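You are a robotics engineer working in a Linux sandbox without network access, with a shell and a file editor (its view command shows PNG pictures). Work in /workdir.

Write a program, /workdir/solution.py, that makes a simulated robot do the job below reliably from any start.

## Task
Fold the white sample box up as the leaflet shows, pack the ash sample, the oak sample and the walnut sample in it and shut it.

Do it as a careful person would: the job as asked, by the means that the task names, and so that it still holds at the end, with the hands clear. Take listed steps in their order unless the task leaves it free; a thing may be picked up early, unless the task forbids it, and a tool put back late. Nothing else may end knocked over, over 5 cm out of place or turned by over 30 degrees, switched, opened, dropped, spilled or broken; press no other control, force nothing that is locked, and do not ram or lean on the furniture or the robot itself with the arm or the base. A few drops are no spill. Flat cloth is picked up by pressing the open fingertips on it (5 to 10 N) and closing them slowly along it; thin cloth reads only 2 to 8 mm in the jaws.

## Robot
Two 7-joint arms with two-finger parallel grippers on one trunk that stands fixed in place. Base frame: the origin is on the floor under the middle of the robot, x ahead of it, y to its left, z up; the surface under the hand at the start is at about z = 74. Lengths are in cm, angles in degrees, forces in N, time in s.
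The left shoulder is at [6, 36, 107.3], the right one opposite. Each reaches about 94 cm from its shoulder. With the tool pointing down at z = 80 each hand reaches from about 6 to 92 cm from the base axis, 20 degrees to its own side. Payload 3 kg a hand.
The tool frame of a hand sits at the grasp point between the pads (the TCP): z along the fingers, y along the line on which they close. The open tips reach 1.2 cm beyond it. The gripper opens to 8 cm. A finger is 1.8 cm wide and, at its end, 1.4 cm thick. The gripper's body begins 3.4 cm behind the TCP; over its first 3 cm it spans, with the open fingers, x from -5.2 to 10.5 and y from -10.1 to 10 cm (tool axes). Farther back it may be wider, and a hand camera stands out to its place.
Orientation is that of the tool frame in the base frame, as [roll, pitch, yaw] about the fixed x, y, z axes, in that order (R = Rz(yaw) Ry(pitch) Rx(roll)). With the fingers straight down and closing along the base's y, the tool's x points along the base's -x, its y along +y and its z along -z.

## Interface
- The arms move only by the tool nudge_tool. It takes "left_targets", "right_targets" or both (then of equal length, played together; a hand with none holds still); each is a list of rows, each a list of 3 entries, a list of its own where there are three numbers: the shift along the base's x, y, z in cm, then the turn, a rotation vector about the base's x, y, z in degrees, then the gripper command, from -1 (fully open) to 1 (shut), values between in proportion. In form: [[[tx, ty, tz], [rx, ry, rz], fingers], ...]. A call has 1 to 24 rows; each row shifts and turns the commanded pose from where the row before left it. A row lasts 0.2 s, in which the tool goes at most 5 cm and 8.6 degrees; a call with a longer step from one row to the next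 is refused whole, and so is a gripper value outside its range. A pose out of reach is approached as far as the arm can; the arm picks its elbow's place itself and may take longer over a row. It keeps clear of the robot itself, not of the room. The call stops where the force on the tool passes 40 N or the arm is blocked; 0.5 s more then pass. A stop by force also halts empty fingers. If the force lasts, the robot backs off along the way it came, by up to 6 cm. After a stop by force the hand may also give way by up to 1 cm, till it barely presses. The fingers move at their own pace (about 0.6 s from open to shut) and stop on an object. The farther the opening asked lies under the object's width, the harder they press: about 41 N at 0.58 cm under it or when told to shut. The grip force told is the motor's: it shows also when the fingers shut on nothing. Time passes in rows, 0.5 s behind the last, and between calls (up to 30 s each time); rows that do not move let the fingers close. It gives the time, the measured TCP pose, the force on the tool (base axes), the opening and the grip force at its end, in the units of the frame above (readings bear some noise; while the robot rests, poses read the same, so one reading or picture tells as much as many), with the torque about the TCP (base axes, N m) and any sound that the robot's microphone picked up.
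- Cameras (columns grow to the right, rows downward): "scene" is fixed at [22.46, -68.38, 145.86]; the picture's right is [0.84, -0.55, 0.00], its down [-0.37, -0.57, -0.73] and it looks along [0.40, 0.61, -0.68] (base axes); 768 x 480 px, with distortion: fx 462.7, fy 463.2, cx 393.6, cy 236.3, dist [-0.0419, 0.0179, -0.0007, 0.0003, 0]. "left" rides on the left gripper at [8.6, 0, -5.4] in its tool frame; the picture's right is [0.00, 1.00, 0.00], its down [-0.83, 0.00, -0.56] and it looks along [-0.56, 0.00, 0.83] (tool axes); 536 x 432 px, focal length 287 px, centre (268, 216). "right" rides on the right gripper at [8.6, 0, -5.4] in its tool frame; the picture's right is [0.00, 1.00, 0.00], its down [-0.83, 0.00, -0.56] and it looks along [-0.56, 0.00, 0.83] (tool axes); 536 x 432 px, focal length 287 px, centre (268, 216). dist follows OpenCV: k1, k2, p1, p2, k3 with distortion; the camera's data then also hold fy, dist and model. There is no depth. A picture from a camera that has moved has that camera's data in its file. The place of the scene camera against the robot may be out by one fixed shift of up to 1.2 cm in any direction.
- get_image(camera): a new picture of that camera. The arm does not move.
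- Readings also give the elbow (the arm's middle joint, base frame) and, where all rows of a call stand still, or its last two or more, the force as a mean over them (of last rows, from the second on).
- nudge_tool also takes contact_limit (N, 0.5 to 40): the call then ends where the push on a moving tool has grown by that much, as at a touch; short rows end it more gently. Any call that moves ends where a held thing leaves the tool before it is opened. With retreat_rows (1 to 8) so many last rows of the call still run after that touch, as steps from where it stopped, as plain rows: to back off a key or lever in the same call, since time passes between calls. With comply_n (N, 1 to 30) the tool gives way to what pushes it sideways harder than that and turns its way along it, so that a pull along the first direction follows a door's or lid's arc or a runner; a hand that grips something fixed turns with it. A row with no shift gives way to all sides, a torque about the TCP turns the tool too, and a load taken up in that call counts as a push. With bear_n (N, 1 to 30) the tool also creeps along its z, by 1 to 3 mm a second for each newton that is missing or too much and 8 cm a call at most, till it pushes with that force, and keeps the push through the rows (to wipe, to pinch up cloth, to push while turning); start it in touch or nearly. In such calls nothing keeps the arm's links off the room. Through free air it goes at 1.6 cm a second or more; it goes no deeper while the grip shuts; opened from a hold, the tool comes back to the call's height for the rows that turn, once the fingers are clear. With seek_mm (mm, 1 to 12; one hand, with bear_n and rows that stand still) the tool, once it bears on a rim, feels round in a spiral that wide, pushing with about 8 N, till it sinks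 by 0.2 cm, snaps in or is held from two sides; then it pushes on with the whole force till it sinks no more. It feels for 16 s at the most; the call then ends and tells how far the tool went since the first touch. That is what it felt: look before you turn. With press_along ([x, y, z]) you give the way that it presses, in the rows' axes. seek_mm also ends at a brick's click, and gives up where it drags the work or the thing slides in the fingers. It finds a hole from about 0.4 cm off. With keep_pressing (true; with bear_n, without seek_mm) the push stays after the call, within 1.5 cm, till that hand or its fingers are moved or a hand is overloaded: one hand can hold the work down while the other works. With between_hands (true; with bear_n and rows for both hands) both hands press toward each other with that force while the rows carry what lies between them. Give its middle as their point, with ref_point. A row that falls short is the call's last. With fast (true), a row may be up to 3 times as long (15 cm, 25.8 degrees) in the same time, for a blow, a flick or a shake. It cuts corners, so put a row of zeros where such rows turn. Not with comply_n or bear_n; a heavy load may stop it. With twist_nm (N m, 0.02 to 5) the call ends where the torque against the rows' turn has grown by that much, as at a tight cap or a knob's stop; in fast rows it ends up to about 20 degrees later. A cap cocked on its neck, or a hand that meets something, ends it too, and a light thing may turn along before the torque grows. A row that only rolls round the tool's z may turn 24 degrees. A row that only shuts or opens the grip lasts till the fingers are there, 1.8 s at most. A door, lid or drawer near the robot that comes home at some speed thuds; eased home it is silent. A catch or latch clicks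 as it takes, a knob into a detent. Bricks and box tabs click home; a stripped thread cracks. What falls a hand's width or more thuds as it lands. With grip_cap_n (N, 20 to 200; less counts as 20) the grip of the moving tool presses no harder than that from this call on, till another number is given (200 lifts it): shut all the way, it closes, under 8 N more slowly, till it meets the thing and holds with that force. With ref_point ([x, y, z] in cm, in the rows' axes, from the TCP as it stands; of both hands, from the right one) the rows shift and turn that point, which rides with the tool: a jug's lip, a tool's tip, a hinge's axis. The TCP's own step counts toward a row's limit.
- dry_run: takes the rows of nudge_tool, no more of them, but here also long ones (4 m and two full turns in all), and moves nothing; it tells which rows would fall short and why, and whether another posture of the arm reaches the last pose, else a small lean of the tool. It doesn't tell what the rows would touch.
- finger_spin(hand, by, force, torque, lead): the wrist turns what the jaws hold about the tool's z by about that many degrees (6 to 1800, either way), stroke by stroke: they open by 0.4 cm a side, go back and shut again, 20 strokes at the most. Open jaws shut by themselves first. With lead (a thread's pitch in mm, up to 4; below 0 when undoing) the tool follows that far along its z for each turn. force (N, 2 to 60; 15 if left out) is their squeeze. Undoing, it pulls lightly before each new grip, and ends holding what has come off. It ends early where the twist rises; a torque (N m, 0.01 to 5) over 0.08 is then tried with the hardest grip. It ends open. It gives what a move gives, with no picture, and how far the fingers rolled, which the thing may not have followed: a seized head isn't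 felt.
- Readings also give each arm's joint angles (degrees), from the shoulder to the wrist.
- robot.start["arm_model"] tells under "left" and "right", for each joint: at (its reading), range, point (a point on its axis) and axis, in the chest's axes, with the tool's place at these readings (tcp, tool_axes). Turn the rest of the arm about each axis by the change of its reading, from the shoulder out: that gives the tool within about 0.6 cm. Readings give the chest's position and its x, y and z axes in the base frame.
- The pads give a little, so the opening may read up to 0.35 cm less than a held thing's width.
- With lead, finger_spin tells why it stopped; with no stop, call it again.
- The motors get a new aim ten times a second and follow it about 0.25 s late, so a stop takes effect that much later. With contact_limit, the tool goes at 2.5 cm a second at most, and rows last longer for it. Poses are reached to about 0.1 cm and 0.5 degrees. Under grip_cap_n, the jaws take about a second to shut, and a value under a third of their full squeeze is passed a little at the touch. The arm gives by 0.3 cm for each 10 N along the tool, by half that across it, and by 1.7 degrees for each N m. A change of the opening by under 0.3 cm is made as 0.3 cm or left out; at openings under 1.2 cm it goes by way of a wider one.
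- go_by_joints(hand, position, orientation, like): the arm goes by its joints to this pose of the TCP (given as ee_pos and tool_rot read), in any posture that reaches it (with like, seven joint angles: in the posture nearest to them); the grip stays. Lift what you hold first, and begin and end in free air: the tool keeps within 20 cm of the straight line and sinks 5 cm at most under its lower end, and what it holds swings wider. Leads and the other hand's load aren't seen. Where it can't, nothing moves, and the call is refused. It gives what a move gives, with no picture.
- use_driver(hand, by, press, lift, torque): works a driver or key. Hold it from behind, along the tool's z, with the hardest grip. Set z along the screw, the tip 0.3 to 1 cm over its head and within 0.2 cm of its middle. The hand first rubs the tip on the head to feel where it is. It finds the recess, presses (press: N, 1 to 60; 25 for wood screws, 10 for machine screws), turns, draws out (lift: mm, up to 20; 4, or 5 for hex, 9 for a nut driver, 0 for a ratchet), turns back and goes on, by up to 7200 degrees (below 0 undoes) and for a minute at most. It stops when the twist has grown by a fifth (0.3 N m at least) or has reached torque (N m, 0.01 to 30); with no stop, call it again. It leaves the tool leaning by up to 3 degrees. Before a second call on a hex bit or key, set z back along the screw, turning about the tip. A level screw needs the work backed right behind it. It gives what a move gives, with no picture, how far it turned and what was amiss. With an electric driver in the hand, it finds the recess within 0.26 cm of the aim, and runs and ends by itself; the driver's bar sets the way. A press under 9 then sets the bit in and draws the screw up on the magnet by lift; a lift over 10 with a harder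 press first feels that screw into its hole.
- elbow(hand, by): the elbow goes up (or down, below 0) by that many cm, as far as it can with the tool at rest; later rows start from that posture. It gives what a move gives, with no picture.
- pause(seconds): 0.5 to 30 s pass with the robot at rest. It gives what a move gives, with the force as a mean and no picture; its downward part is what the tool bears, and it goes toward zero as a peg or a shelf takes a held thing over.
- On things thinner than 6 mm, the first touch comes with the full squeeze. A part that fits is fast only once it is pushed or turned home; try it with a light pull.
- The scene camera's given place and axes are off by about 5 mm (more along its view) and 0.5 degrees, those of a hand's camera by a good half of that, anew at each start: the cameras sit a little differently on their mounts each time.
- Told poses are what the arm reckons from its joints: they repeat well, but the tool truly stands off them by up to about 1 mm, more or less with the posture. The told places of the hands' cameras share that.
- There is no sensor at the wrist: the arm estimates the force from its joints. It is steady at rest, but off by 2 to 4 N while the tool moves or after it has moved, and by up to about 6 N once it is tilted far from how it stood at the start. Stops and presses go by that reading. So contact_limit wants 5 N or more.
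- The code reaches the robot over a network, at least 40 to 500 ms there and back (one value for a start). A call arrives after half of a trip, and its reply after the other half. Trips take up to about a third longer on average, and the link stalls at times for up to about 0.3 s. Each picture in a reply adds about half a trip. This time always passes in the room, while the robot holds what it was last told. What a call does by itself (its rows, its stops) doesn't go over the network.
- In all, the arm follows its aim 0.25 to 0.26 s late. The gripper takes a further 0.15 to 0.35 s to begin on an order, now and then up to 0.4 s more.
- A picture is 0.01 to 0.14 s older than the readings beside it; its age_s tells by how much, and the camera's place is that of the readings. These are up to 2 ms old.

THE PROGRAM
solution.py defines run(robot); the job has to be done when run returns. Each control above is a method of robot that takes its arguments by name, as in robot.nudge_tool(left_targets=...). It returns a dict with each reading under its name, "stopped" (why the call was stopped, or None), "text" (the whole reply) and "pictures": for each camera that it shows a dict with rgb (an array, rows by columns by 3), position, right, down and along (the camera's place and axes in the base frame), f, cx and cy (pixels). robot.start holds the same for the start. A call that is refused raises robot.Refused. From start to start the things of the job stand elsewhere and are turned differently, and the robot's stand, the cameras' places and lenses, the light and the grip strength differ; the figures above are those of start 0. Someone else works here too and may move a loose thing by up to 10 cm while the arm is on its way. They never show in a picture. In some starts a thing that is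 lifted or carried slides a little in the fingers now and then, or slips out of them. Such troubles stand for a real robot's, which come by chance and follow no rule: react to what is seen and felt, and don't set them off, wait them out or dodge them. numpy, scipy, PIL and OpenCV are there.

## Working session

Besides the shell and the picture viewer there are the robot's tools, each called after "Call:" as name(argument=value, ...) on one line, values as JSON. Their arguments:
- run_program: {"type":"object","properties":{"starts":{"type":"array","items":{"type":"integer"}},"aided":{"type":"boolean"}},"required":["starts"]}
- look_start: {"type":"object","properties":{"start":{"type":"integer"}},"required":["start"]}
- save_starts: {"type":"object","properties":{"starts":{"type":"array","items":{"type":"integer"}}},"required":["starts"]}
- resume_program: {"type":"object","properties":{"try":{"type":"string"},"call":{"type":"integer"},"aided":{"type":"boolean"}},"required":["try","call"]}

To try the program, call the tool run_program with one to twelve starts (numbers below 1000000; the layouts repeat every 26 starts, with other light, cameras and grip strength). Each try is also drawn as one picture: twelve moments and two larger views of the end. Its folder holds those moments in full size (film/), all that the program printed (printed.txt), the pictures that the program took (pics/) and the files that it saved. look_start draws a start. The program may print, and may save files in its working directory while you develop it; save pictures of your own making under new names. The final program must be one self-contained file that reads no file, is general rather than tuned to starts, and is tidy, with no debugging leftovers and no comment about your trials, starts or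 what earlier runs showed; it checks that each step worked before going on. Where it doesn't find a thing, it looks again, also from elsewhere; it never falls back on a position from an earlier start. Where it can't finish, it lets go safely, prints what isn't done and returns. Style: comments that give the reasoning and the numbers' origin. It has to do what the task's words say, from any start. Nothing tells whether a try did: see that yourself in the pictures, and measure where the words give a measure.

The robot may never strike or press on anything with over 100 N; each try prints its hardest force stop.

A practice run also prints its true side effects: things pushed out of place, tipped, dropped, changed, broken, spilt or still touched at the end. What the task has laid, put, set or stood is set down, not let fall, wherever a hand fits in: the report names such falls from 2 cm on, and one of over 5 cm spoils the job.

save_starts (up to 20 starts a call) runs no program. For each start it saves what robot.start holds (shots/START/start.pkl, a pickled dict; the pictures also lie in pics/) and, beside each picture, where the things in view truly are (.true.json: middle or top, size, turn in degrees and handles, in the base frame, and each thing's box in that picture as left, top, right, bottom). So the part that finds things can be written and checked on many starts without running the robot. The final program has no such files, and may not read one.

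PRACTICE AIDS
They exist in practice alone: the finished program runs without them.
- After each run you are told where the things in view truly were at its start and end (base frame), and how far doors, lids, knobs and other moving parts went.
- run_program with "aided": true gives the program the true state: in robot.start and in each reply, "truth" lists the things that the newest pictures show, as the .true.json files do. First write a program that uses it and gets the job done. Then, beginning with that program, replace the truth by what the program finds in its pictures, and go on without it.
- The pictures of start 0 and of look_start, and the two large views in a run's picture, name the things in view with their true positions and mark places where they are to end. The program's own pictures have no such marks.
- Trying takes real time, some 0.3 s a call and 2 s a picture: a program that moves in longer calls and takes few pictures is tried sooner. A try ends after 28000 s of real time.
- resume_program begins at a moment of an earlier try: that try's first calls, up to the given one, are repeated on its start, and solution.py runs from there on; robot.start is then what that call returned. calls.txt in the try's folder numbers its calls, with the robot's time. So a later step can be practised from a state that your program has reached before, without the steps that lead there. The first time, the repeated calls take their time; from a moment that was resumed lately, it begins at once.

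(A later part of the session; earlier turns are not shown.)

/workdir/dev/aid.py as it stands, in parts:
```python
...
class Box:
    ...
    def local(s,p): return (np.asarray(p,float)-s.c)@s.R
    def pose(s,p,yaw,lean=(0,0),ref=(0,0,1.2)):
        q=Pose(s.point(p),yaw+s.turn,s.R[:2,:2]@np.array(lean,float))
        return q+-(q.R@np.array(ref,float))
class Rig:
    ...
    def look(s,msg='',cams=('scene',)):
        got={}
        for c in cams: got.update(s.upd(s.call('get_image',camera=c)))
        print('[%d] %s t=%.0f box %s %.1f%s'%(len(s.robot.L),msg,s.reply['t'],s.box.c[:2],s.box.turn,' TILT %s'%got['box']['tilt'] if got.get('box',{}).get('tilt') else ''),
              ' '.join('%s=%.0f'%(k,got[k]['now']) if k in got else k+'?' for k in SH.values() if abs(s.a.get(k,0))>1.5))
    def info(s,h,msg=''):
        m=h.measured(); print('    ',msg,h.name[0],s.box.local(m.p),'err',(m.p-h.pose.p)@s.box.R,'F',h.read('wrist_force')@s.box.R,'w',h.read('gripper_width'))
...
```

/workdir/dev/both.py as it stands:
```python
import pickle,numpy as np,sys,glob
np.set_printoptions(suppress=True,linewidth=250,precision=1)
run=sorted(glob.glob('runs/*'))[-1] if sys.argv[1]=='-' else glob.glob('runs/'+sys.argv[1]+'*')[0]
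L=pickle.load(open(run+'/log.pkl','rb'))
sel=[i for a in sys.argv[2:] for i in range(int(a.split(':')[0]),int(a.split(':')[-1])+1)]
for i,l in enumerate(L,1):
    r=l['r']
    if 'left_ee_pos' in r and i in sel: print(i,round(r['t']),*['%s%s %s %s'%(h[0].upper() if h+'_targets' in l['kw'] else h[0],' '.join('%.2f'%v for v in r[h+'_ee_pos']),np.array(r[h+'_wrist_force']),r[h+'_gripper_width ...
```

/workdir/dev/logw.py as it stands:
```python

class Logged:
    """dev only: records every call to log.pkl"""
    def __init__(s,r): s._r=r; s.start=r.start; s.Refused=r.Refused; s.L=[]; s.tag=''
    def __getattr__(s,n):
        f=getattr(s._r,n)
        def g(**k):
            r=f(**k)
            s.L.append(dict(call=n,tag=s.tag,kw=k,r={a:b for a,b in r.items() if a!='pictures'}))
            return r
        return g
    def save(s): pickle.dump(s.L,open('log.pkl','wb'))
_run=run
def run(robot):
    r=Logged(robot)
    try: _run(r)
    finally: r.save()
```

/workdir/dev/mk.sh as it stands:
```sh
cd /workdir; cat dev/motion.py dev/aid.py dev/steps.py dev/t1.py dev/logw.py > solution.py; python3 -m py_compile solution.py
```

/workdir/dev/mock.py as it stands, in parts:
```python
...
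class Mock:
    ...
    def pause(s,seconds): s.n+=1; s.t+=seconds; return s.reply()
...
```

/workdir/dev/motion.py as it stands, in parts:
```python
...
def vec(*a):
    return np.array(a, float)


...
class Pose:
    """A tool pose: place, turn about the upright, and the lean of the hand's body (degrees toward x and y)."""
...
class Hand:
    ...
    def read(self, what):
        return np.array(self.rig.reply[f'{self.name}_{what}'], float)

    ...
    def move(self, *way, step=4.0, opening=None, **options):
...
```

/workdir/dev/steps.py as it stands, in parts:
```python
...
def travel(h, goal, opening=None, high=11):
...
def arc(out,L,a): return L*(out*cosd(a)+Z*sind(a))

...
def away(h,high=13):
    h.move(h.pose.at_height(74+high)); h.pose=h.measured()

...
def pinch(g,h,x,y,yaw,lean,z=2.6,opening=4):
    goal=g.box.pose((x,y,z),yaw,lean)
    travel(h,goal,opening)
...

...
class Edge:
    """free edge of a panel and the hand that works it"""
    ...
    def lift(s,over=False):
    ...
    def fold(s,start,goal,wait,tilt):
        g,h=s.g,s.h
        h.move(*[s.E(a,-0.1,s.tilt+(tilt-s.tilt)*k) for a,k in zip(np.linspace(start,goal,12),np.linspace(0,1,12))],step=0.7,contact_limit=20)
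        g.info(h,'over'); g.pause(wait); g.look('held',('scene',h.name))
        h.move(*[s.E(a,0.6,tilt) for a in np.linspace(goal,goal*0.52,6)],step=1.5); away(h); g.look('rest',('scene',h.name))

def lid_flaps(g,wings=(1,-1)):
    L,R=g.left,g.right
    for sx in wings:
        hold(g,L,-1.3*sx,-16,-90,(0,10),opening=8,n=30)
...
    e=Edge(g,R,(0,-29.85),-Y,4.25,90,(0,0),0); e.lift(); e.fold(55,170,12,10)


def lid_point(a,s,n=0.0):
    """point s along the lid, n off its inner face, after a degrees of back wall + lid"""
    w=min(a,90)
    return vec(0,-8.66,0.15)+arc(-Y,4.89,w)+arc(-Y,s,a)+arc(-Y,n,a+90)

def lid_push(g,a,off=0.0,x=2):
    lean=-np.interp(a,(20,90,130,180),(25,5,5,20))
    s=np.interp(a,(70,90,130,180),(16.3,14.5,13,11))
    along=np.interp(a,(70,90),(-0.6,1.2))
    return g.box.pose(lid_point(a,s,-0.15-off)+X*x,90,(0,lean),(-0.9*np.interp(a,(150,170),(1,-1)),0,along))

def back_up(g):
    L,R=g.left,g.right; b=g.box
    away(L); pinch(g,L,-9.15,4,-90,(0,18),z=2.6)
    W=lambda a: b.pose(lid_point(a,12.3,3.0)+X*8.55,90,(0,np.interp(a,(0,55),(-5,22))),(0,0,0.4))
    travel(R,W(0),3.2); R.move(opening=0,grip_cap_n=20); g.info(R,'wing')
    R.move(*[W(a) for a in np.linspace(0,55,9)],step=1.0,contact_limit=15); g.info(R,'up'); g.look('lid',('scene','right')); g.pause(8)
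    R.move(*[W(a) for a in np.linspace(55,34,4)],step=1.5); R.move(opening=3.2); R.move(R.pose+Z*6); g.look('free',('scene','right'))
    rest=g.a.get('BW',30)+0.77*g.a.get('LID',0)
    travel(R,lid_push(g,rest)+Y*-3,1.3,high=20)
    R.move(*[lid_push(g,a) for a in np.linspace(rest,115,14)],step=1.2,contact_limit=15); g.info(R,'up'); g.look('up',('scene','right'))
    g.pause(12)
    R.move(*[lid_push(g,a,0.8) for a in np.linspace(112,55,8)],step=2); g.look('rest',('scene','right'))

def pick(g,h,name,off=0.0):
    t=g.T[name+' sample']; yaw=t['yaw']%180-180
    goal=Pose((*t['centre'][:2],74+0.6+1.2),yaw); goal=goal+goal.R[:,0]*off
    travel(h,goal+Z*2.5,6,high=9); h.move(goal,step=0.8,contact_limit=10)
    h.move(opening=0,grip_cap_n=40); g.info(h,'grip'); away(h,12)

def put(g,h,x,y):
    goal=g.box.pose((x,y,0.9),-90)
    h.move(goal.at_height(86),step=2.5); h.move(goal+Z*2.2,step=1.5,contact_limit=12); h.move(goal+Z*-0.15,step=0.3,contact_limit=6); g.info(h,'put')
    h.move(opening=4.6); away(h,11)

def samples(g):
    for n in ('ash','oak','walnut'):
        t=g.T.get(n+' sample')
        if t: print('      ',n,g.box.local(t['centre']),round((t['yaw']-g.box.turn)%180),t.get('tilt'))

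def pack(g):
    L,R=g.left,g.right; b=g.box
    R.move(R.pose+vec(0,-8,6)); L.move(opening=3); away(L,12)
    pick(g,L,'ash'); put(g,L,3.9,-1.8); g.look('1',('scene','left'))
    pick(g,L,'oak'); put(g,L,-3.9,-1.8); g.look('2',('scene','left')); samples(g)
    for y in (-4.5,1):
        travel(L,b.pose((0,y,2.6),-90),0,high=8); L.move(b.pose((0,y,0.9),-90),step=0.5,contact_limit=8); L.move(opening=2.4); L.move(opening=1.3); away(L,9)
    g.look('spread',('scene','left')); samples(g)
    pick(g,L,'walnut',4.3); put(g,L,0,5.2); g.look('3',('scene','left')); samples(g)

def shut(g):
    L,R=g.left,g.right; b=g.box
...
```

```bash
cd /workdir
python3 - <<'E'
s=open('dev/steps.py').read()
s=s[:s.index('def lid_push(')]
s+='''
def back_up(g):
    L,R=g.left,g.right; b=g.box
    away(L); pinch(g,L,-9.15,4,-90,(0,18),z=2.6)
    W=lambda a: b.pose(lid_point(a,12.3,3.0)+X*8.55,90,(0,np.interp(a,(0,88),(-5,42))),(0,0,0.4))
    travel(R,W(0),3.2); R.move(opening=0,grip_cap_n=20); g.info(R,'wing')
    R.move(*[W(a) for a in np.linspace(0,88,12)],step=1.0,contact_limit=15); g.info(R,'up'); g.look('lid',('scene','right')); g.pause(10)
    R.move(*[W(a) for a in np.linspace(88,55,5)],step=1.5); R.move(opening=3.2); R.move(R.pose+R.pose.R[:,2]*-7); g.look('free',('scene','right'))
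    R.move(Pose(R.pose.p+vec(0,-8,6),90)); L.move(opening=3); away(L,12)

def pick(g,h,name):
    t=g.T[name+' sample']; yaw=t['yaw']%180-180
    goal=Pose((*t['centre'][:2],74+0.5+1.2),yaw)
    travel(h,goal+Z*2.5,6,high=9); h.move(goal,step=0.8,contact_limit=10)
    h.move(opening=0,grip_cap_n=200); g.info(h,'grip')
    return h.move(goal+Z*6,step=1.2)

def put(g,h,x,y):
    goal=g.box.pose((x,y,0.8),-90)
    if not h.move(goal+Z*6,step=2) or h.read('gripper_width')<3: return False
    h.move(goal+Z*2.2,step=1.5,contact_limit=12); h.move(goal+Z*-0.15,step=0.3,contact_limit=6); g.info(h,'put')
    h.move(opening=4.5); away(h,11); return True

def samples(g):
    print('      ',*['%s %s %d'%(n,g.box.local(t['centre']),round((t['yaw']-g.box.turn)%180)) for n in ('ash','oak','walnut') for t in [g.T.get(n+' sample')] if t])

def pack(g):
    L,R=g.left,g.right; b=g.box
    for n,x in (('ash',3.7),('oak',-3.7),('walnut',0)):
        if x==0:
            travel(L,b.pose((0,-0.6,2.6),-90),0,high=8); L.move(b.pose((0,-0.6,0.8),-90),step=0.5,contact_limit=8); L.move(opening=4.8); L.move(opening=4); away(L,9)
            g.look('spread',('scene','left')); samples(g)
        for k in range(3):
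            ok=pick(g,L,n) and put(g,L,x,-0.6); g.look(n,('scene','left')); samples(g)
            if ok: break

def closer(g,phi):
    """right hand: front fingertip on the lid, at the end the rear pad behind the back wall"""
    tilt=np.interp(phi,(0,24,60),(11,34,30)); s=np.interp(phi,(0,24,30,70,130),(9.1,9.0,9.0,14.0,15.0))
    return g.box.pose(lid_point(180-phi,s,-0.15),0,(0,-tilt),(0,5.4,1.2))

def tucker(g,phi,rel,s,off=0):
    p=lid_point(180-phi,16.3)+arc(-Y,s,180-phi+rel)+arc(-Y,0.15+off,90-phi+rel)
    return g.box.pose(p,-90,(0,25),(-0.9,0,1.2))

def shut(g):
    L,R=g.left,g.right; b=g.box
    stop=lambda y: b.pose((0,y,4.3),-90,(0,25),(-0.9,0,1.2))
    travel(L,stop(10.5),6); L.move(stop(8.9),step=0.3)
    rest=180-g.a.get('BW',45)-0.77*g.a.get('LID',0)
    travel(R,closer(g,rest)+Y*-3,8,high=24)
    R.move(*[closer(g,a) for a in np.linspace(rest,52,14)],step=1.0,contact_limit=20); g.info(R,'52'); g.look('',('scene','left'))
    L.move(stop(14.5))
    R.move(*[closer(g,a) for a in np.linspace(52,24,8)],step=0.7,contact_limit=20); g.info(R,'24'); g.look('',('scene','left'))
    fl=g.a.get('FL',60)
    L.move(tucker(g,24,fl,3.4,1.5)+Y*3); L.move(tucker(g,24,fl,3.4,1.0))
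    L.move(*[tucker(g,24,a,3.4) for a in np.linspace(fl,102,8)],step=0.4,contact_limit=15); g.info(L,'tuck'); g.look('',('scene','left'))
    for phi,s in ((20,3.4),(17,3.2),(14,2.6),(12,2.1)):
        R.move(closer(g,phi),step=0.4); L.move(tucker(g,phi,101,s),step=0.4); g.info(L,'down'); g.look('',('scene','left'))
    L.move(L.pose+vec(0,4,1),step=1); g.look('off',('scene','left'))
    R.move(*[closer(g,a) for a in np.linspace(12,0,5)],step=0.3,contact_limit=25); g.info(R,'0'); g.look('',('scene','left'))
    g.pause(15)
    R.move(R.pose+vec(0,-1,2),step=0.3); g.look('eased',('scene','left')); away(R,20); away(L,14); g.pause(10); g.look('free',('scene','left','right'))
'''
s=s.replace("e=Edge(g,R,(0,-29.85),-Y,4.25,90,(0,0),0); e.lift(); e.fold(55,170,12,10)","e=Edge(g,R,(0,-29.85),-Y,4.25,90,(0,0),0); e.lift(); e.fold(55,100,12,5)")
open('dev/steps.py','w').write(s)
E
cat > dev/t1.py <<'E'
def run(robot):
    g=Rig(robot,(-90,90)); g.look('start'); L,R=g.left,g.right; b=g.box
    e=Edge(g,R,(0,-29.85),-Y,4.25,90,(0,0),0); e.tilt=0; e.fold(55,100,12,5)
    back_up(g); pack(g); shut(g)
E
sh dev/mk.sh; python3 dev/both.py 036 17:20; sed -n 278,282p runs/036_start10/calls.txt;  python3 dev/mock.py 49.8,-5.3,-2.6 036 19
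```

```text
17 451 l50.28 -21.14 75.60 [ 0.1  6.6 30.4] 8.01 R48.22 -40.14 75.27 [ -5.4 -10.6   4.1] 0.0 
18 454 l50.28 -21.14 75.60 [ 0.   6.7 30.7] 8.01 R48.22 -39.52 77.02 [-0.8 -8.5  2.1] 0.0 
19 456 l50.28 -21.14 75.60 [-0.1  6.4 30.4] 8.01 R48.29 -38.34 78.27 [-2.8 -2.6  1.2] 0.0 
20 460 l50.28 -21.14 75.60 [ 0.3  5.4 30.3] 8.01 R48.55 -32.83 76.00 [-0.5 -2.4  2.7] 0.0 
278 450.6 s nudge_tool
279 454.0 s nudge_tool
280 456.2 s nudge_tool
281 460.1 s nudge_tool
282 472.7 s pause
  MOCK 33 pack:413>pick:393>travel:175 swing left err 0.0 dev 8.0 low -0.0 gap 21.2 link7/block [ -21.   73.   59.   61.  -59.   74. -132.]
mock done 181 calls 268 s
```

```bash
cd /workdir && ls && ls dev runs | head -100 && wc -l dev/*.py && cat dev/mk.sh && cat dev/t1.py
```

```text
__pycache__
dev
pics
runs
shots
solution.py
start0
v
dev:
aid.py
base0.py
base1.py
both.py
fitik.py
geo.py
kin.py
logw.py
mk.sh
mock.py
mont.py
motion.py
rect.py
showlog.py
steps.py
sw2.py
swiv.py
t1.py
top.py
top2.py

runs:
003_start4
004_start6
005_start6
006_start6
007_start6
008_start6
009_start6
010_start10
011_start10
012_start10
013_start10
014_start10
015_start10
016_start10
017_start10
018_start10
019_start10
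020_start10
021_start10
022_start10
023_start10
024_start10
025_start10
026_start10
027_start10
028_start10
029_start10
030_start10
031_start10
032_start10
033_start10
034_start10
035_start10
036_start10
037_start10
038_start10
   48 dev/aid.py
   38 dev/base0.py
   95 dev/base1.py
    8 dev/both.py
   37 dev/fitik.py
   18 dev/geo.py
   50 dev/kin.py
   17 dev/logw.py
   78 dev/mock.py
   22 dev/mont.py
  116 dev/motion.py
   27 dev/rect.py
   17 dev/showlog.py
  278 dev/steps.py
   21 dev/sw2.py
   18 dev/swiv.py
    4 dev/t1.py
   19 dev/top.py
   22 dev/top2.py
  933 total
cd /workdir; cat dev/motion.py dev/aid.py dev/steps.py dev/t1.py dev/logw.py > solution.py; python3 -m py_compile solution.py
def run(robot):
    g=Rig(robot,(-90,90)); g.look('start'); L,R=g.left,g.right; b=g.box
    e=Edge(g,R,(0,-29.85),-Y,4.25,90,(0,0),0); e.tilt=0; e.fold(55,100,12,5)
    back_up(g); pack(g); shut(g)
```

```bash
cd /workdir && cat dev/motion.py dev/aid.py
```

```text
import math
import numpy as np
import cv2
from scipy.spatial.transform import Rotation

X, Y, Z = np.eye(3)
DOWN = np.diag([-1.0, 1.0, -1.0])


def vec(*a):
    return np.array(a, float)


def unit(v):
    return np.asarray(v, float) / np.linalg.norm(v)


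def sind(a):
    return np.sin(np.radians(a))


def cosd(a):
    return np.cos(np.radians(a))


def rot(axis, degrees):
    return cv2.Rodrigues(unit(axis) * math.radians(degrees))[0]


class Pose:
    """A tool pose: place, turn about the upright, and the lean of the hand's body (degrees toward x and y)."""

    def __init__(self, p, yaw=0.0, lean=(0, 0)):
        self.p, self.yaw, self.lean = np.array(p, float), float(yaw), np.array(lean, float)[:2]

    @property
    def R(self):
        swing = cv2.Rodrigues(np.radians(vec(-self.lean[1], self.lean[0], 0)))[0]
        return swing @ rot(Z, self.yaw) @ DOWN

    def __add__(self, shift):
        return Pose(self.p + shift, self.yaw, self.lean)

    def at_height(self, z):
        return Pose((self.p[0], self.p[1], z), self.yaw, self.lean)

    def toward(self, other, k):
        return Pose(self.p + k * (other.p - self.p), self.yaw + k * (other.yaw - self.yaw),
                    self.lean + k * (other.lean - self.lean))

    @staticmethod
    def of(p, R, near_yaw):
        up = -R[:, 2]
        flat = math.hypot(up[0], up[1])
        lean = up[:2] * math.degrees(math.atan2(flat, up[2])) / max(flat, 1e-9)
        twist = Pose(p, 0, lean).R.T @ R
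        yaw = -math.degrees(math.atan2(twist[1, 0], twist[0, 0]))
        return Pose(p, near_yaw + (yaw - near_yaw + 180) % 360 - 180, lean)


class Hand:
    def __init__(self, rig, name, near_yaw=0):
        self.rig, self.name = rig, name
        self.pose = Pose((0, 0, 0), near_yaw)
        self.pose = self.measured()
        self.opening = self.read('gripper_width')
        if self.opening < 0.2: self.opening = 0

    def read(self, what):
        return np.array(self.rig.reply[f'{self.name}_{what}'], float)

    def measured(self):
        R = Rotation.from_euler('xyz', self.read('tool_rot'), degrees=True).as_matrix()
        return Pose.of(self.read('ee_pos'), R, self.pose.yaw)

    def rows(self, way, step, grip):
        rows, here = [], self.pose
        for goal in way:
            swing = math.hypot(goal.yaw - here.yaw, np.linalg.norm(goal.lean - here.lean))
            n = max(1, math.ceil(max(np.linalg.norm(goal.p - here.p) / step, swing / 7.5) - 1e-9))
            stops = [here.toward(goal, i / n) for i in range(n + 1)]
            for a, b in zip(stops, stops[1:]):
                turn = Rotation.from_matrix(b.R @ a.R.T).as_rotvec(degrees=True)
                rows.append([(b.p - a.p).tolist(), turn.tolist(), grip])
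            here = goal
        return rows

    def move(self, *way, step=4.0, opening=None, **options):
        if opening is not None:
            self.opening = opening
        way = way or (self.pose,)
        rows = self.rows(way, step, float(np.clip(1 - self.opening / 4, -1, 1)))
        free = True
        for i in range(0, len(rows), 24):
            reply = self.rig.call('nudge_tool', **{self.name + '_targets': rows[i:i + 24]}, **options)
            free = not reply['stopped'] and 'short by' not in reply['text']
            if not free:
                break
        self.pose = way[-1]
        if not free or 'bear_n' in options:
            self.pose = self.measured()
        return free

    def bear(self, newtons, along, *way, wait=6, keep=False):
        return self.move(*[self.pose] * wait, *way, bear_n=newtons, press_along=list(map(float, along)),
                         **({'keep_pressing': True} if keep else {}))

    def swing(self, goal):
        """by joints, elbow out"""
        side = -1 if self.name == 'left' else 1
        like = [-55, 55, 62, 135, -70, 42, 50 - side * goal.yaw]
        angles = Rotation.from_matrix(goal.R).as_euler('xyz', degrees=True)
        self.rig.call('go_by_joints', hand=self.name, position=goal.p.tolist(), orientation=angles.tolist(), like=like)
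        self.pose = goal
        self.pose = self.measured()
        print('     swing', self.name[0], self.read('joint angles').round(), round(self.rig.reply['t'], 1), self.pose.p - goal.p)

import pickle
np.set_printoptions(suppress=True, linewidth=200, precision=2)
SH={'left side':'LS','right side':'RS','left front ear':'LFE','right front ear':'RFE','left back ear':'LBE','right back ear':'RBE','front wall':'FW','wall top':'WT','inner wall':'IW','back wall':'BW','lid':'LID','left lid wing':'LW','right lid wing':'RW','lid flap':'FL'}
PIV={'LS':(9.15,0),'RS':(-9.15,0),'FW':(0,8.66),'BW':(0,-8.66)}
class Box:
    def __init__(s,x=0,y=0,turn=0,z=74.0): s.c=vec(x,y,z); s.turn=turn
    @property
    def R(s): return rot(Z,s.turn)
    def point(s,p): return s.c+s.R@np.asarray(p,float)
    def local(s,p): return (np.asarray(p,float)-s.c)@s.R
    def pose(s,p,yaw,lean=(0,0),ref=(0,0,1.2)):
        q=Pose(s.point(p),yaw+s.turn,s.R[:2,:2]@np.array(lean,float))
        return q+-(q.R@np.array(ref,float))
class Rig:
    def __init__(s,robot,yaws=(0,0)):
        s.robot=robot; s.reply=robot.start; s.T={}; s.box=Box(); s.a={}
        s.left=Hand(s,'left',yaws[0]); s.right=Hand(s,'right',yaws[1]); s.upd(robot.start)
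    def call(s,name,**kw):
        r=getattr(s.robot,name)(**kw)
        if name=='get_image': return r
        s.reply=r
        ex=' | '.join(l for l in s.reply['text'].split('\n') if l.strip() and not l.startswith(('t:','left_','right_','chest')) and 'joints allow' not in l and not l.startswith('stops so far') and 'as was asked' not in l and name!='get_image')
        if ex: print('   !',len(s.robot.L),ex[:170])
        return s.reply
    def upd(s,r):
        got={}
        for t in r.get('truth',[]) or []:
            n=t['name'].replace('white sample box','').strip() or 'box'; got[SH.get(n,n)]=t
        s.T.update(got)
        if 'box' in got:
            c=vec(*got['box']['centre']); th=(got['box']['yaw']-180+180)%360-180
            k=[n for n in PIV if n in got]
            if len(k)>=3:
                P=np.array([PIV[n] for n in k]); Q=np.array([got[n]['pivot'][:2] for n in k])
                H=(P-P.mean(0)).T@(Q-Q.mean(0)); th=math.degrees(math.atan2(H[0,1]-H[1,0],H[0,0]+H[1,1]))
                c[:2]=Q.mean(0)-rot(Z,th)[:2,:2]@P.mean(0)
            s.box.c[:2]=c[:2]; s.box.turn=th
        s.a.update({k:got[k]['now'] for k in SH.values() if k in got})
        return got
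    def look(s,msg='',cams=('scene',)):
        got={}
        for c in cams: got.update(s.upd(s.call('get_image',camera=c)))
        print('[%d] %s t=%.0f box %s %.1f%s'%(len(s.robot.L),msg,s.reply['t'],s.box.c[:2],s.box.turn,' TILT %s'%got['box']['tilt'] if got.get('box',{}).get('tilt') else ''),
              ' '.join('%s=%.0f'%(k,got[k]['now']) if k in got else k+'?' for k in SH.values() if abs(s.a.get(k,0))>1.5))
    def info(s,h,msg=''):
        m=h.measured(); print('    ',msg,h.name[0],s.box.local(m.p),'err',(m.p-h.pose.p)@s.box.R,'F',h.read('wrist_force')@s.box.R,'w',h.read('gripper_width'))
    def pause(s,t): s.call('pause',seconds=t)
```

```bash
cd /workdir && cat dev/steps.py
```

```text
def pad(hand_pose_R, out, opening=8.0):
    """tool offset of the lower edge of the pad that faces against `out`"""
    return vec(0, math.copysign(opening/2, hand_pose_R[:,1]@out), 1.2)

def travel(h, goal, opening=None, high=11):
    top=max(74+high, goal.p[2])
    way=[h.pose.at_height(max(top,h.pose.p[2]))] if h.pose.p[2]<top-0.1 else []
    if way: h.move(*way); h.pose=h.measured()
    if high>5 and np.linalg.norm(goal.at_height(top).p-h.pose.p)>6:
        h.swing(goal.at_height(top+2)+Y*(4 if h.name=='left' else -4))
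    h.move(goal.at_height(top), opening=opening, step=2.5)
    return h.move(goal)

def hold(g, h, x, y, yaw, lean, opening=8, n=26):
    goal=g.box.pose((x,y,0.3),yaw,lean)
    travel(h, goal+Z*1.3, opening)
    h.move(goal+Z*-1, step=0.3, contact_limit=8)
    h.bear(n,-Z,wait=8,keep=True)

def arc(out,L,a): return L*(out*cosd(a)+Z*sind(a))

def lift_edge(g,h,hinge,out,L,yaw,lean,upto,first=24,over=False):
    """hinge, out in box frame"""
    b=g.box; o=b.R@out
    lean=np.array(lean,float)+(12 if over else 2.5)*out[:2]
    ref=pad(b.pose((0,0,0),yaw,lean).R,o)
    P=lambda p: b.pose(p,yaw,lean,ref)
    edge=hinge+out*L
    travel(h,P(edge+out*0.6+Z*1.2),8)
    if over:
        h.move(P(edge+out*0.6-Z*0.9),step=0.5,contact_limit=8); a0=0
    else:
        h.move(P(edge+out*0.6-Z*0.8),step=0.2,contact_limit=5); p0=h.pose
        h.move(h.pose+o*-1.5,step=0.1,contact_limit=6); p=h.pose
        h.bear(14,-o,*[p+(arc(o,L,a)-o*L) for a in np.linspace(0,first,6)[1:]])
        h.move(h.pose+o*(0.8+L*(1-cosd(first))),p0+Z*0.15); a0=8
    h.move(h.pose+o*-2,step=0.2,contact_limit=6); p=h.pose
    h.bear(10,-o,*[p+(arc(o,L,a)-arc(o,L,a0)) for a in np.linspace(a0,50,8)[1:]],wait=4)
    g.info(h,'stage2')
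    E=lambda a,off: P(hinge+Z*(0.15-0.8)+arc(out,L,a)+out*(0.15*sind(a)+off))
    h.move(*[E(a,-0.2) for a in np.linspace(55,upto,3)],step=0.7)
    h.move(*[E(a,0.8) for a in np.linspace(upto,upto*0.45,4)],step=1.5)

def overfold(g,h,hinge,out,L,yaw,lean,rest,goal,wait=12,opening=8):
    b=g.box; o=b.R@out
    ref=pad(b.pose((0,0,0),yaw,lean).R,o,opening) if opening else None
    if ref is None:
        ref=vec(math.copysign(0.9,-b.pose((0,0,0),yaw,lean).R[:,0]@o),0,1.2)
    P=lambda p: b.pose(p,yaw,lean,ref)
    def E(a,off=0.0):
        if a<=90: return P(hinge+Z*(0.15-0.9)+arc(out,L,a)+out*(0.15*sind(a)+off))
        return P(hinge+Z*0.15+arc(out,L-0.9,a)+arc(out,0.15+off,a-90))
    travel(h,E(rest,1.0),opening)
    h.move(*[E(a) for a in np.linspace(rest,goal,12)],step=0.7)
    g.info(h,'over'); g.pause(wait); g.look('held')
    h.move(*[E(a,0.6) for a in np.linspace(goal,goal*0.55,6)],step=1.5)

def ear(g,h,sx,sy,goal=150,wait=4):
    b=g.box
    def E(f,off=0.0):
        d=vec(-sx*sind(f),sy*cosd(f),0); m=vec(sx*cosd(f),sy*sind(f),0)
        early=np.clip((105-f)/30,0,1)
        tip=vec(sx*9.25,sy*8.32,1.0+(1-early)*0.6)+d*4.2+m*(0.15+off+0.9*abs(cosd(f))+1.4*abs(sind(f)))
        return b.pose(tip,0,m[:2]*early*(8+9*abs(sind(f))))
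    travel(h,E(0,1.5),0)
    h.move(*[E(f) for f in np.linspace(0,goal,11)],step=1.3,contact_limit=15); g.info(h,'ear'); g.look('ear held',('scene',h.name)); g.pause(wait)
    h.move(*[E(f,0.5) for f in np.linspace(goal,105,4)],step=1.5)

def away(h,high=13):
    h.move(h.pose.at_height(74+high)); h.pose=h.measured()

def shove(g,h,at,out,goals,yaw,opening=0):
    half=(1.4 if abs(out[0]) else 0.9)
    P=lambda b,off: b.pose(at+out*(half+off),yaw)
    travel(h,P(g.box,1.2)+Z*1.0,opening,high=6)
    if h.move(P(g.box,1.2)+Z*-0.3,step=0.2,contact_limit=5): z=g.tipz
    else: z=g.tipz=h.pose.p[2]
    h.move(h.pose.at_height(z+0.03))
    h.move(*[P(b,0).at_height(z+0.03) for b in [g.box]+goals],step=0.6,contact_limit=12); g.info(h,'shoved')
    h.move(P(goals[-1],0.8).at_height(z+0.3)); away(h,9)

def swung(b,pivot,by):
    p=b.point((0,pivot,0)); c=p+rot(Z,by)@(b.c-p)
    return Box(c[0],c[1],b.turn+by)

def place(g,x,y):
    g.tipz=75.3; b=g.box
    for k in range(8):
        err=[x-b.point((0,v,0))[0] for v in (6,-26)]
        if max(map(abs,err))>1.0:
            i=int(abs(err[1])>abs(err[0])); v,piv=((6,-26),(-26,6))[i]; s=-np.sign(err[i])
            want=math.degrees(math.asin(np.clip((b.point((0,piv,0))[0]-x)/(v-piv),-0.8,0.8)))
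            by=want-b.turn
            h,yaw=((g.left,-90),(g.right,90))[i]
            shove(g,h,vec(s*(14.1,12.9)[i],v,0),s*X,[swung(b,piv,by*k) for k in np.linspace(0,1,7)[1:]],yaw)
            if i==0: h.move(Pose((50,30,90),-90))
        elif abs(y-b.c[1])>1.5:
            d=y-b.c[1]
            if d>0: shove(g,g.right,vec(0,-34.1,0),-Y,[Box(x,y,0)],90,8)
            else: shove(g,g.left,vec(0,19.15,0),Y,[Box(x,y,0)],-90,8)
        else: break
        g.look('shoved')

def sides(g):
    L,R=g.left,g.right
    travel(R,g.box.pose((8,-12,12),90,(0,-20)))
    hold(g,L,0,4.5,-90,(0,15))
    lift_edge(g,R,vec(9.15,-4.5,0),X,4.95,90,(0,-20),68); g.look('far up')
    lift_edge(g,R,vec(-9.15,-4.5,0),-X,4.95,90,(0,-15),68,over=True); g.look('near up')
    away(R)
    hold(g,L,0,16.6,-90,(0,15),n=20)
    for sx,k in ((1,'LS'),(-1,'RS')):
        overfold(g,R,vec(sx*9.15,3,0),sx*X,4.95,90,(0,-15),34,143); away(R); g.look('over')

def ears(g):
    L,R=g.left,g.right
    for sx in (1,-1): ear(g,R,sx,-1); away(R); g.look('back ear')
    away(L)
    hold(g,R,0,-19,90,(0,-10),n=18)
    for sx in (1,-1): ear(g,L,sx,1); away(L); g.look('front ear')

def pinch(g,h,x,y,yaw,lean,z=2.6,opening=4):
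    goal=g.box.pose((x,y,z),yaw,lean)
    travel(h,goal,opening)
    h.move(opening=0); h.move(goal+Z*-0.1); g.info(h,'pinch')

def prise(g,h,start,o,L,push,high):
    """start: pose with the pad 0.6 off the edge at table level"""
    h.move(start+Z*0.7); h.pose=h.measured()
    h.move(start+Z*-0.8,step=0.15,contact_limit=5); idle=h.read('wrist_force')@o
    h.move(h.pose+o*-2.4,step=0.1,contact_limit=6)
    h.bear(push,-o,wait=5); p=h.pose
    h.bear(push,-o,*[p+(Z*z-o*(L-math.sqrt(L*L-z*z))) for z in high*np.linspace(0,1,22)[1:]**1.2],wait=1)
    felt=h.read('wrist_force')@o-idle; g.info(h,'prise %.1f'%felt); g.look('',('scene',h.name))
    return felt>push*0.45

def front_up(g,h,x=-1,first=True):
    b=g.box; o=b.R@Y
    P=lambda y,z: b.pose((x,y,z),0,(0,2.5),(0,4,1.2))
    travel(h,P(19.5,0.7),8)
    if first: prise(g,h,P(19.5,0),o,5.3,15,4.0); h.move(P(19.5,3),step=1); g.look('set',('scene','left'))
    if not prise(g,h,P(19.5,0),o,8,9,4.0): raise RuntimeError
    E=lambda a,off=0: P(8.66+9.6*cosd(a)+off,9.6*sind(a)-0.9)
    h.move(*[E(a) for a in np.linspace(38,82,6)],step=0.6,contact_limit=18); g.info(h,'up'); g.look('',('scene','left'))
    g.pause(6)
    h.move(*[E(a,0.8) for a in np.linspace(80,35,5)],step=1.5); away(h,13); g.look('free',('scene','left'))
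    if g.a['FW']<10: raise RuntimeError

def roll(g,h,x=0,w=5.3,rest=42):
    b=g.box
    P=lambda y,z: b.pose((x,y,z),0,(0,0),(0,-w/2-1.4,1.2))
    E=lambda a,off=0: P(8.66+10.2*cosd(a)+off,10.2*sind(a)-1.2)
    travel(h,E(rest,2.0),w,high=13)
    h.move(*[E(a) for a in np.linspace(rest,88,7)],step=1.0,contact_limit=15); g.info(h,'up'); g.look('',('scene','left'))
    for y,z in ((7.0,8.4),(5.5,7.0),(4.3,5.4),(4.3,3.8),(4.3,2.3)):
        h.move(P(y,z),step=0.7,contact_limit=25); g.info(h,'over'); g.look('',('scene','left'))
    for o in (4,3,2):
        h.move(opening=o); g.info(h,'close'); g.look('',('scene','left'))


class Edge:
    """free edge of a panel and the hand that works it"""
    def __init__(s,g,h,hinge,out,L,yaw,lean,opening=8):
        s.g,s.h,s.hinge,s.out,s.L,s.yaw,s.lean,s.opening=g,h,vec(*hinge,0),out,L,yaw,np.array(lean,float),opening
    def P(s,p,tilt=0):
        b=s.g.box; lean=s.lean+tilt*s.out[:2]; R=b.pose((0,0,0),s.yaw,lean).R; o=b.R@s.out
        ref=pad(R,o,s.opening) if s.opening else vec(-math.copysign(0.9,R[:,0]@o),0,1.2)
        return b.pose(s.hinge+p,s.yaw,lean,ref)
    def E(s,a,off=0.0,tilt=2.5):
        if a<=90: return s.P(Z*(0.15-0.9)+arc(s.out,s.L,a)+s.out*(0.15*sind(a)+off),tilt)
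        return s.P(Z*0.15+arc(s.out,s.L-0.9,a)+arc(s.out,0.15+off,a-90),tilt)
    def prise(s,push,stages,tilt):
        g,h=s.g,s.h; o=g.box.R@s.out
        start=s.P(s.out*(s.L+0.6),tilt)
        travel(h,start+Z*0.8,s.opening,high=s.high); s.high=0
        if not h.move(start+Z*-0.9,step=0.15,contact_limit=5): h.move(h.pose+Z*-0.08)
        idle=h.read('wrist_force')@o
        h.bear(push,-o,wait=10); a0=0
        for a in stages:
            n=math.ceil(s.L*math.radians(a-a0)/(0.14 if a<=30 else 0.25)/(s.L/4.5)**0.6); p=h.pose+-arc(o,s.L,a0)
            h.bear(push,-o,*[p+arc(o,s.L,v) for v in np.linspace(a0,a,n+1)[1:]],wait=0); a0=a
            felt=h.read('wrist_force')@o-idle; g.info(h,'prise %d: %.1f'%(a,felt))
            if felt<0.4*push and push>12: return False
        return True
    def back(s,tilt):
        s.h.move(s.P(s.out*(s.L+0.6),tilt).at_height(s.h.pose.p[2]),step=1.5)
    def lift(s,over=False):
        s.high=11; tilt=10 if over else 2.5 if s.opening else 0
        if not over:
            for k in range(4):
                ok=s.prise(16+k,(15,29),tilt); s.back(tilt); s.g.look('nick',('scene',s.h.name))
                if ok: break
            else: raise RuntimeError
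        s.prise(10,(25,48),tilt)
        s.tilt=tilt
    def fold(s,start,goal,wait,tilt):
        g,h=s.g,s.h
        h.move(*[s.E(a,-0.1,s.tilt+(tilt-s.tilt)*k) for a,k in zip(np.linspace(start,goal,12),np.linspace(0,1,12))],step=0.7,contact_limit=20)
        g.info(h,'over'); g.pause(wait); g.look('held',('scene',h.name))
        h.move(*[s.E(a,0.6,tilt) for a in np.linspace(goal,goal*0.52,6)],step=1.5); away(h); g.look('rest',('scene',h.name))

def lid_flaps(g,wings=(1,-1)):
    L,R=g.left,g.right
    for sx in wings:
        hold(g,L,-1.3*sx,-16,-90,(0,10),opening=8,n=30)
        e=Edge(g,R,(sx*8.68,-25),sx*X,4.2,90,(0,-12)); e.lift(over=sx<0); e.fold(55,152,12,8)
    e=Edge(g,R,(0,-29.85),-Y,4.25,90,(0,0),0); e.lift(); e.fold(55,100,12,5)


def lid_point(a,s,n=0.0):
    """point s along the lid, n off its inner face, after a degrees of back wall + lid"""
    w=min(a,90)
    return vec(0,-8.66,0.15)+arc(-Y,4.89,w)+arc(-Y,s,a)+arc(-Y,n,a+90)


def back_up(g):
    L,R=g.left,g.right; b=g.box
    away(L); pinch(g,L,-9.15,4,-90,(0,18),z=2.6)
    W=lambda a: b.pose(lid_point(a,12.3,3.0)+X*8.55,90,(0,np.interp(a,(0,88),(-5,42))),(0,0,0.4))
    travel(R,W(0),3.2); R.move(opening=0,grip_cap_n=20); g.info(R,'wing')
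    R.move(*[W(a) for a in np.linspace(0,88,12)],step=1.0,contact_limit=15); g.info(R,'up'); g.look('lid',('scene','right')); g.pause(10)
    R.move(*[W(a) for a in np.linspace(88,55,5)],step=1.5); R.move(opening=3.2); R.move(R.pose+R.pose.R[:,2]*-7); g.look('free',('scene','right'))
    R.move(Pose(R.pose.p+vec(0,-8,6),90)); L.move(opening=3); away(L,12)

def pick(g,h,name):
    t=g.T[name+' sample']; yaw=t['yaw']%180-180
    goal=Pose((*t['centre'][:2],74+0.5+1.2),yaw)
    travel(h,goal+Z*2.5,6,high=9); h.move(goal,step=0.8,contact_limit=10)
    h.move(opening=0,grip_cap_n=200); g.info(h,'grip')
    return h.move(goal+Z*6,step=1.2)

def put(g,h,x,y):
    goal=g.box.pose((x,y,0.8),-90)
    if not h.move(goal+Z*6,step=2) or h.read('gripper_width')<3: return False
    h.move(goal+Z*2.2,step=1.5,contact_limit=12); h.move(goal+Z*-0.15,step=0.3,contact_limit=6); g.info(h,'put')
    h.move(opening=4.5); away(h,11); return True

def samples(g):
    print('      ',*['%s %s %d'%(n,g.box.local(t['centre']),round((t['yaw']-g.box.turn)%180)) for n in ('ash','oak','walnut') for t in [g.T.get(n+' sample')] if t])

def pack(g):
    L,R=g.left,g.right; b=g.box
    for n,x in (('ash',3.7),('oak',-3.7),('walnut',0)):
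        if x==0:
            travel(L,b.pose((0,-0.6,2.6),-90),0,high=8); L.move(b.pose((0,-0.6,0.8),-90),step=0.5,contact_limit=8); L.move(opening=4.8); L.move(opening=4); away(L,9)
            g.look('spread',('scene','left')); samples(g)
        for k in range(3):
            ok=pick(g,L,n) and put(g,L,x,-0.6); g.look(n,('scene','left')); samples(g)
            if ok: break

def closer(g,phi):
    """right hand: front fingertip on the lid, at the end the rear pad behind the back wall"""
    tilt=np.interp(phi,(0,24,60),(11,34,30)); s=np.interp(phi,(0,24,30,70,130),(9.1,9.0,9.0,14.0,15.0))
    return g.box.pose(lid_point(180-phi,s,-0.15),0,(0,-tilt),(0,5.4,1.2))

def tucker(g,phi,rel,s,off=0):
    p=lid_point(180-phi,16.3)+arc(-Y,s,180-phi+rel)+arc(-Y,0.15+off,90-phi+rel)
    return g.box.pose(p,-90,(0,25),(-0.9,0,1.2))

def shut(g):
    L,R=g.left,g.right; b=g.box
    stop=lambda y: b.pose((0,y,4.3),-90,(0,25),(-0.9,0,1.2))
    travel(L,stop(10.5),6); L.move(stop(8.9),step=0.3)
    rest=180-g.a.get('BW',45)-0.77*g.a.get('LID',0)
    travel(R,closer(g,rest)+Y*-3,8,high=24)
    R.move(*[closer(g,a) for a in np.linspace(rest,52,14)],step=1.0,contact_limit=20); g.info(R,'52'); g.look('',('scene','left'))
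    L.move(stop(14.5))
    R.move(*[closer(g,a) for a in np.linspace(52,24,8)],step=0.7,contact_limit=20); g.info(R,'24'); g.look('',('scene','left'))
    fl=g.a.get('FL',60)
    L.move(tucker(g,24,fl,3.4,1.5)+Y*3); L.move(tucker(g,24,fl,3.4,1.0))
    L.move(*[tucker(g,24,a,3.4) for a in np.linspace(fl,102,8)],step=0.4,contact_limit=15); g.info(L,'tuck'); g.look('',('scene','left'))
    for phi,s in ((20,3.4),(17,3.2),(14,2.6),(12,2.1)):
        R.move(closer(g,phi),step=0.4); L.move(tucker(g,phi,101,s),step=0.4); g.info(L,'down'); g.look('',('scene','left'))
    L.move(L.pose+vec(0,4,1),step=1); g.look('off',('scene','left'))
    R.move(*[closer(g,a) for a in np.linspace(12,0,5)],step=0.3,contact_limit=25); g.info(R,'0'); g.look('',('scene','left'))
    g.pause(15)
    R.move(R.pose+vec(0,-1,2),step=0.3); g.look('eased',('scene','left')); away(R,20); away(L,14); g.pause(10); g.look('free',('scene','left','right'))
```

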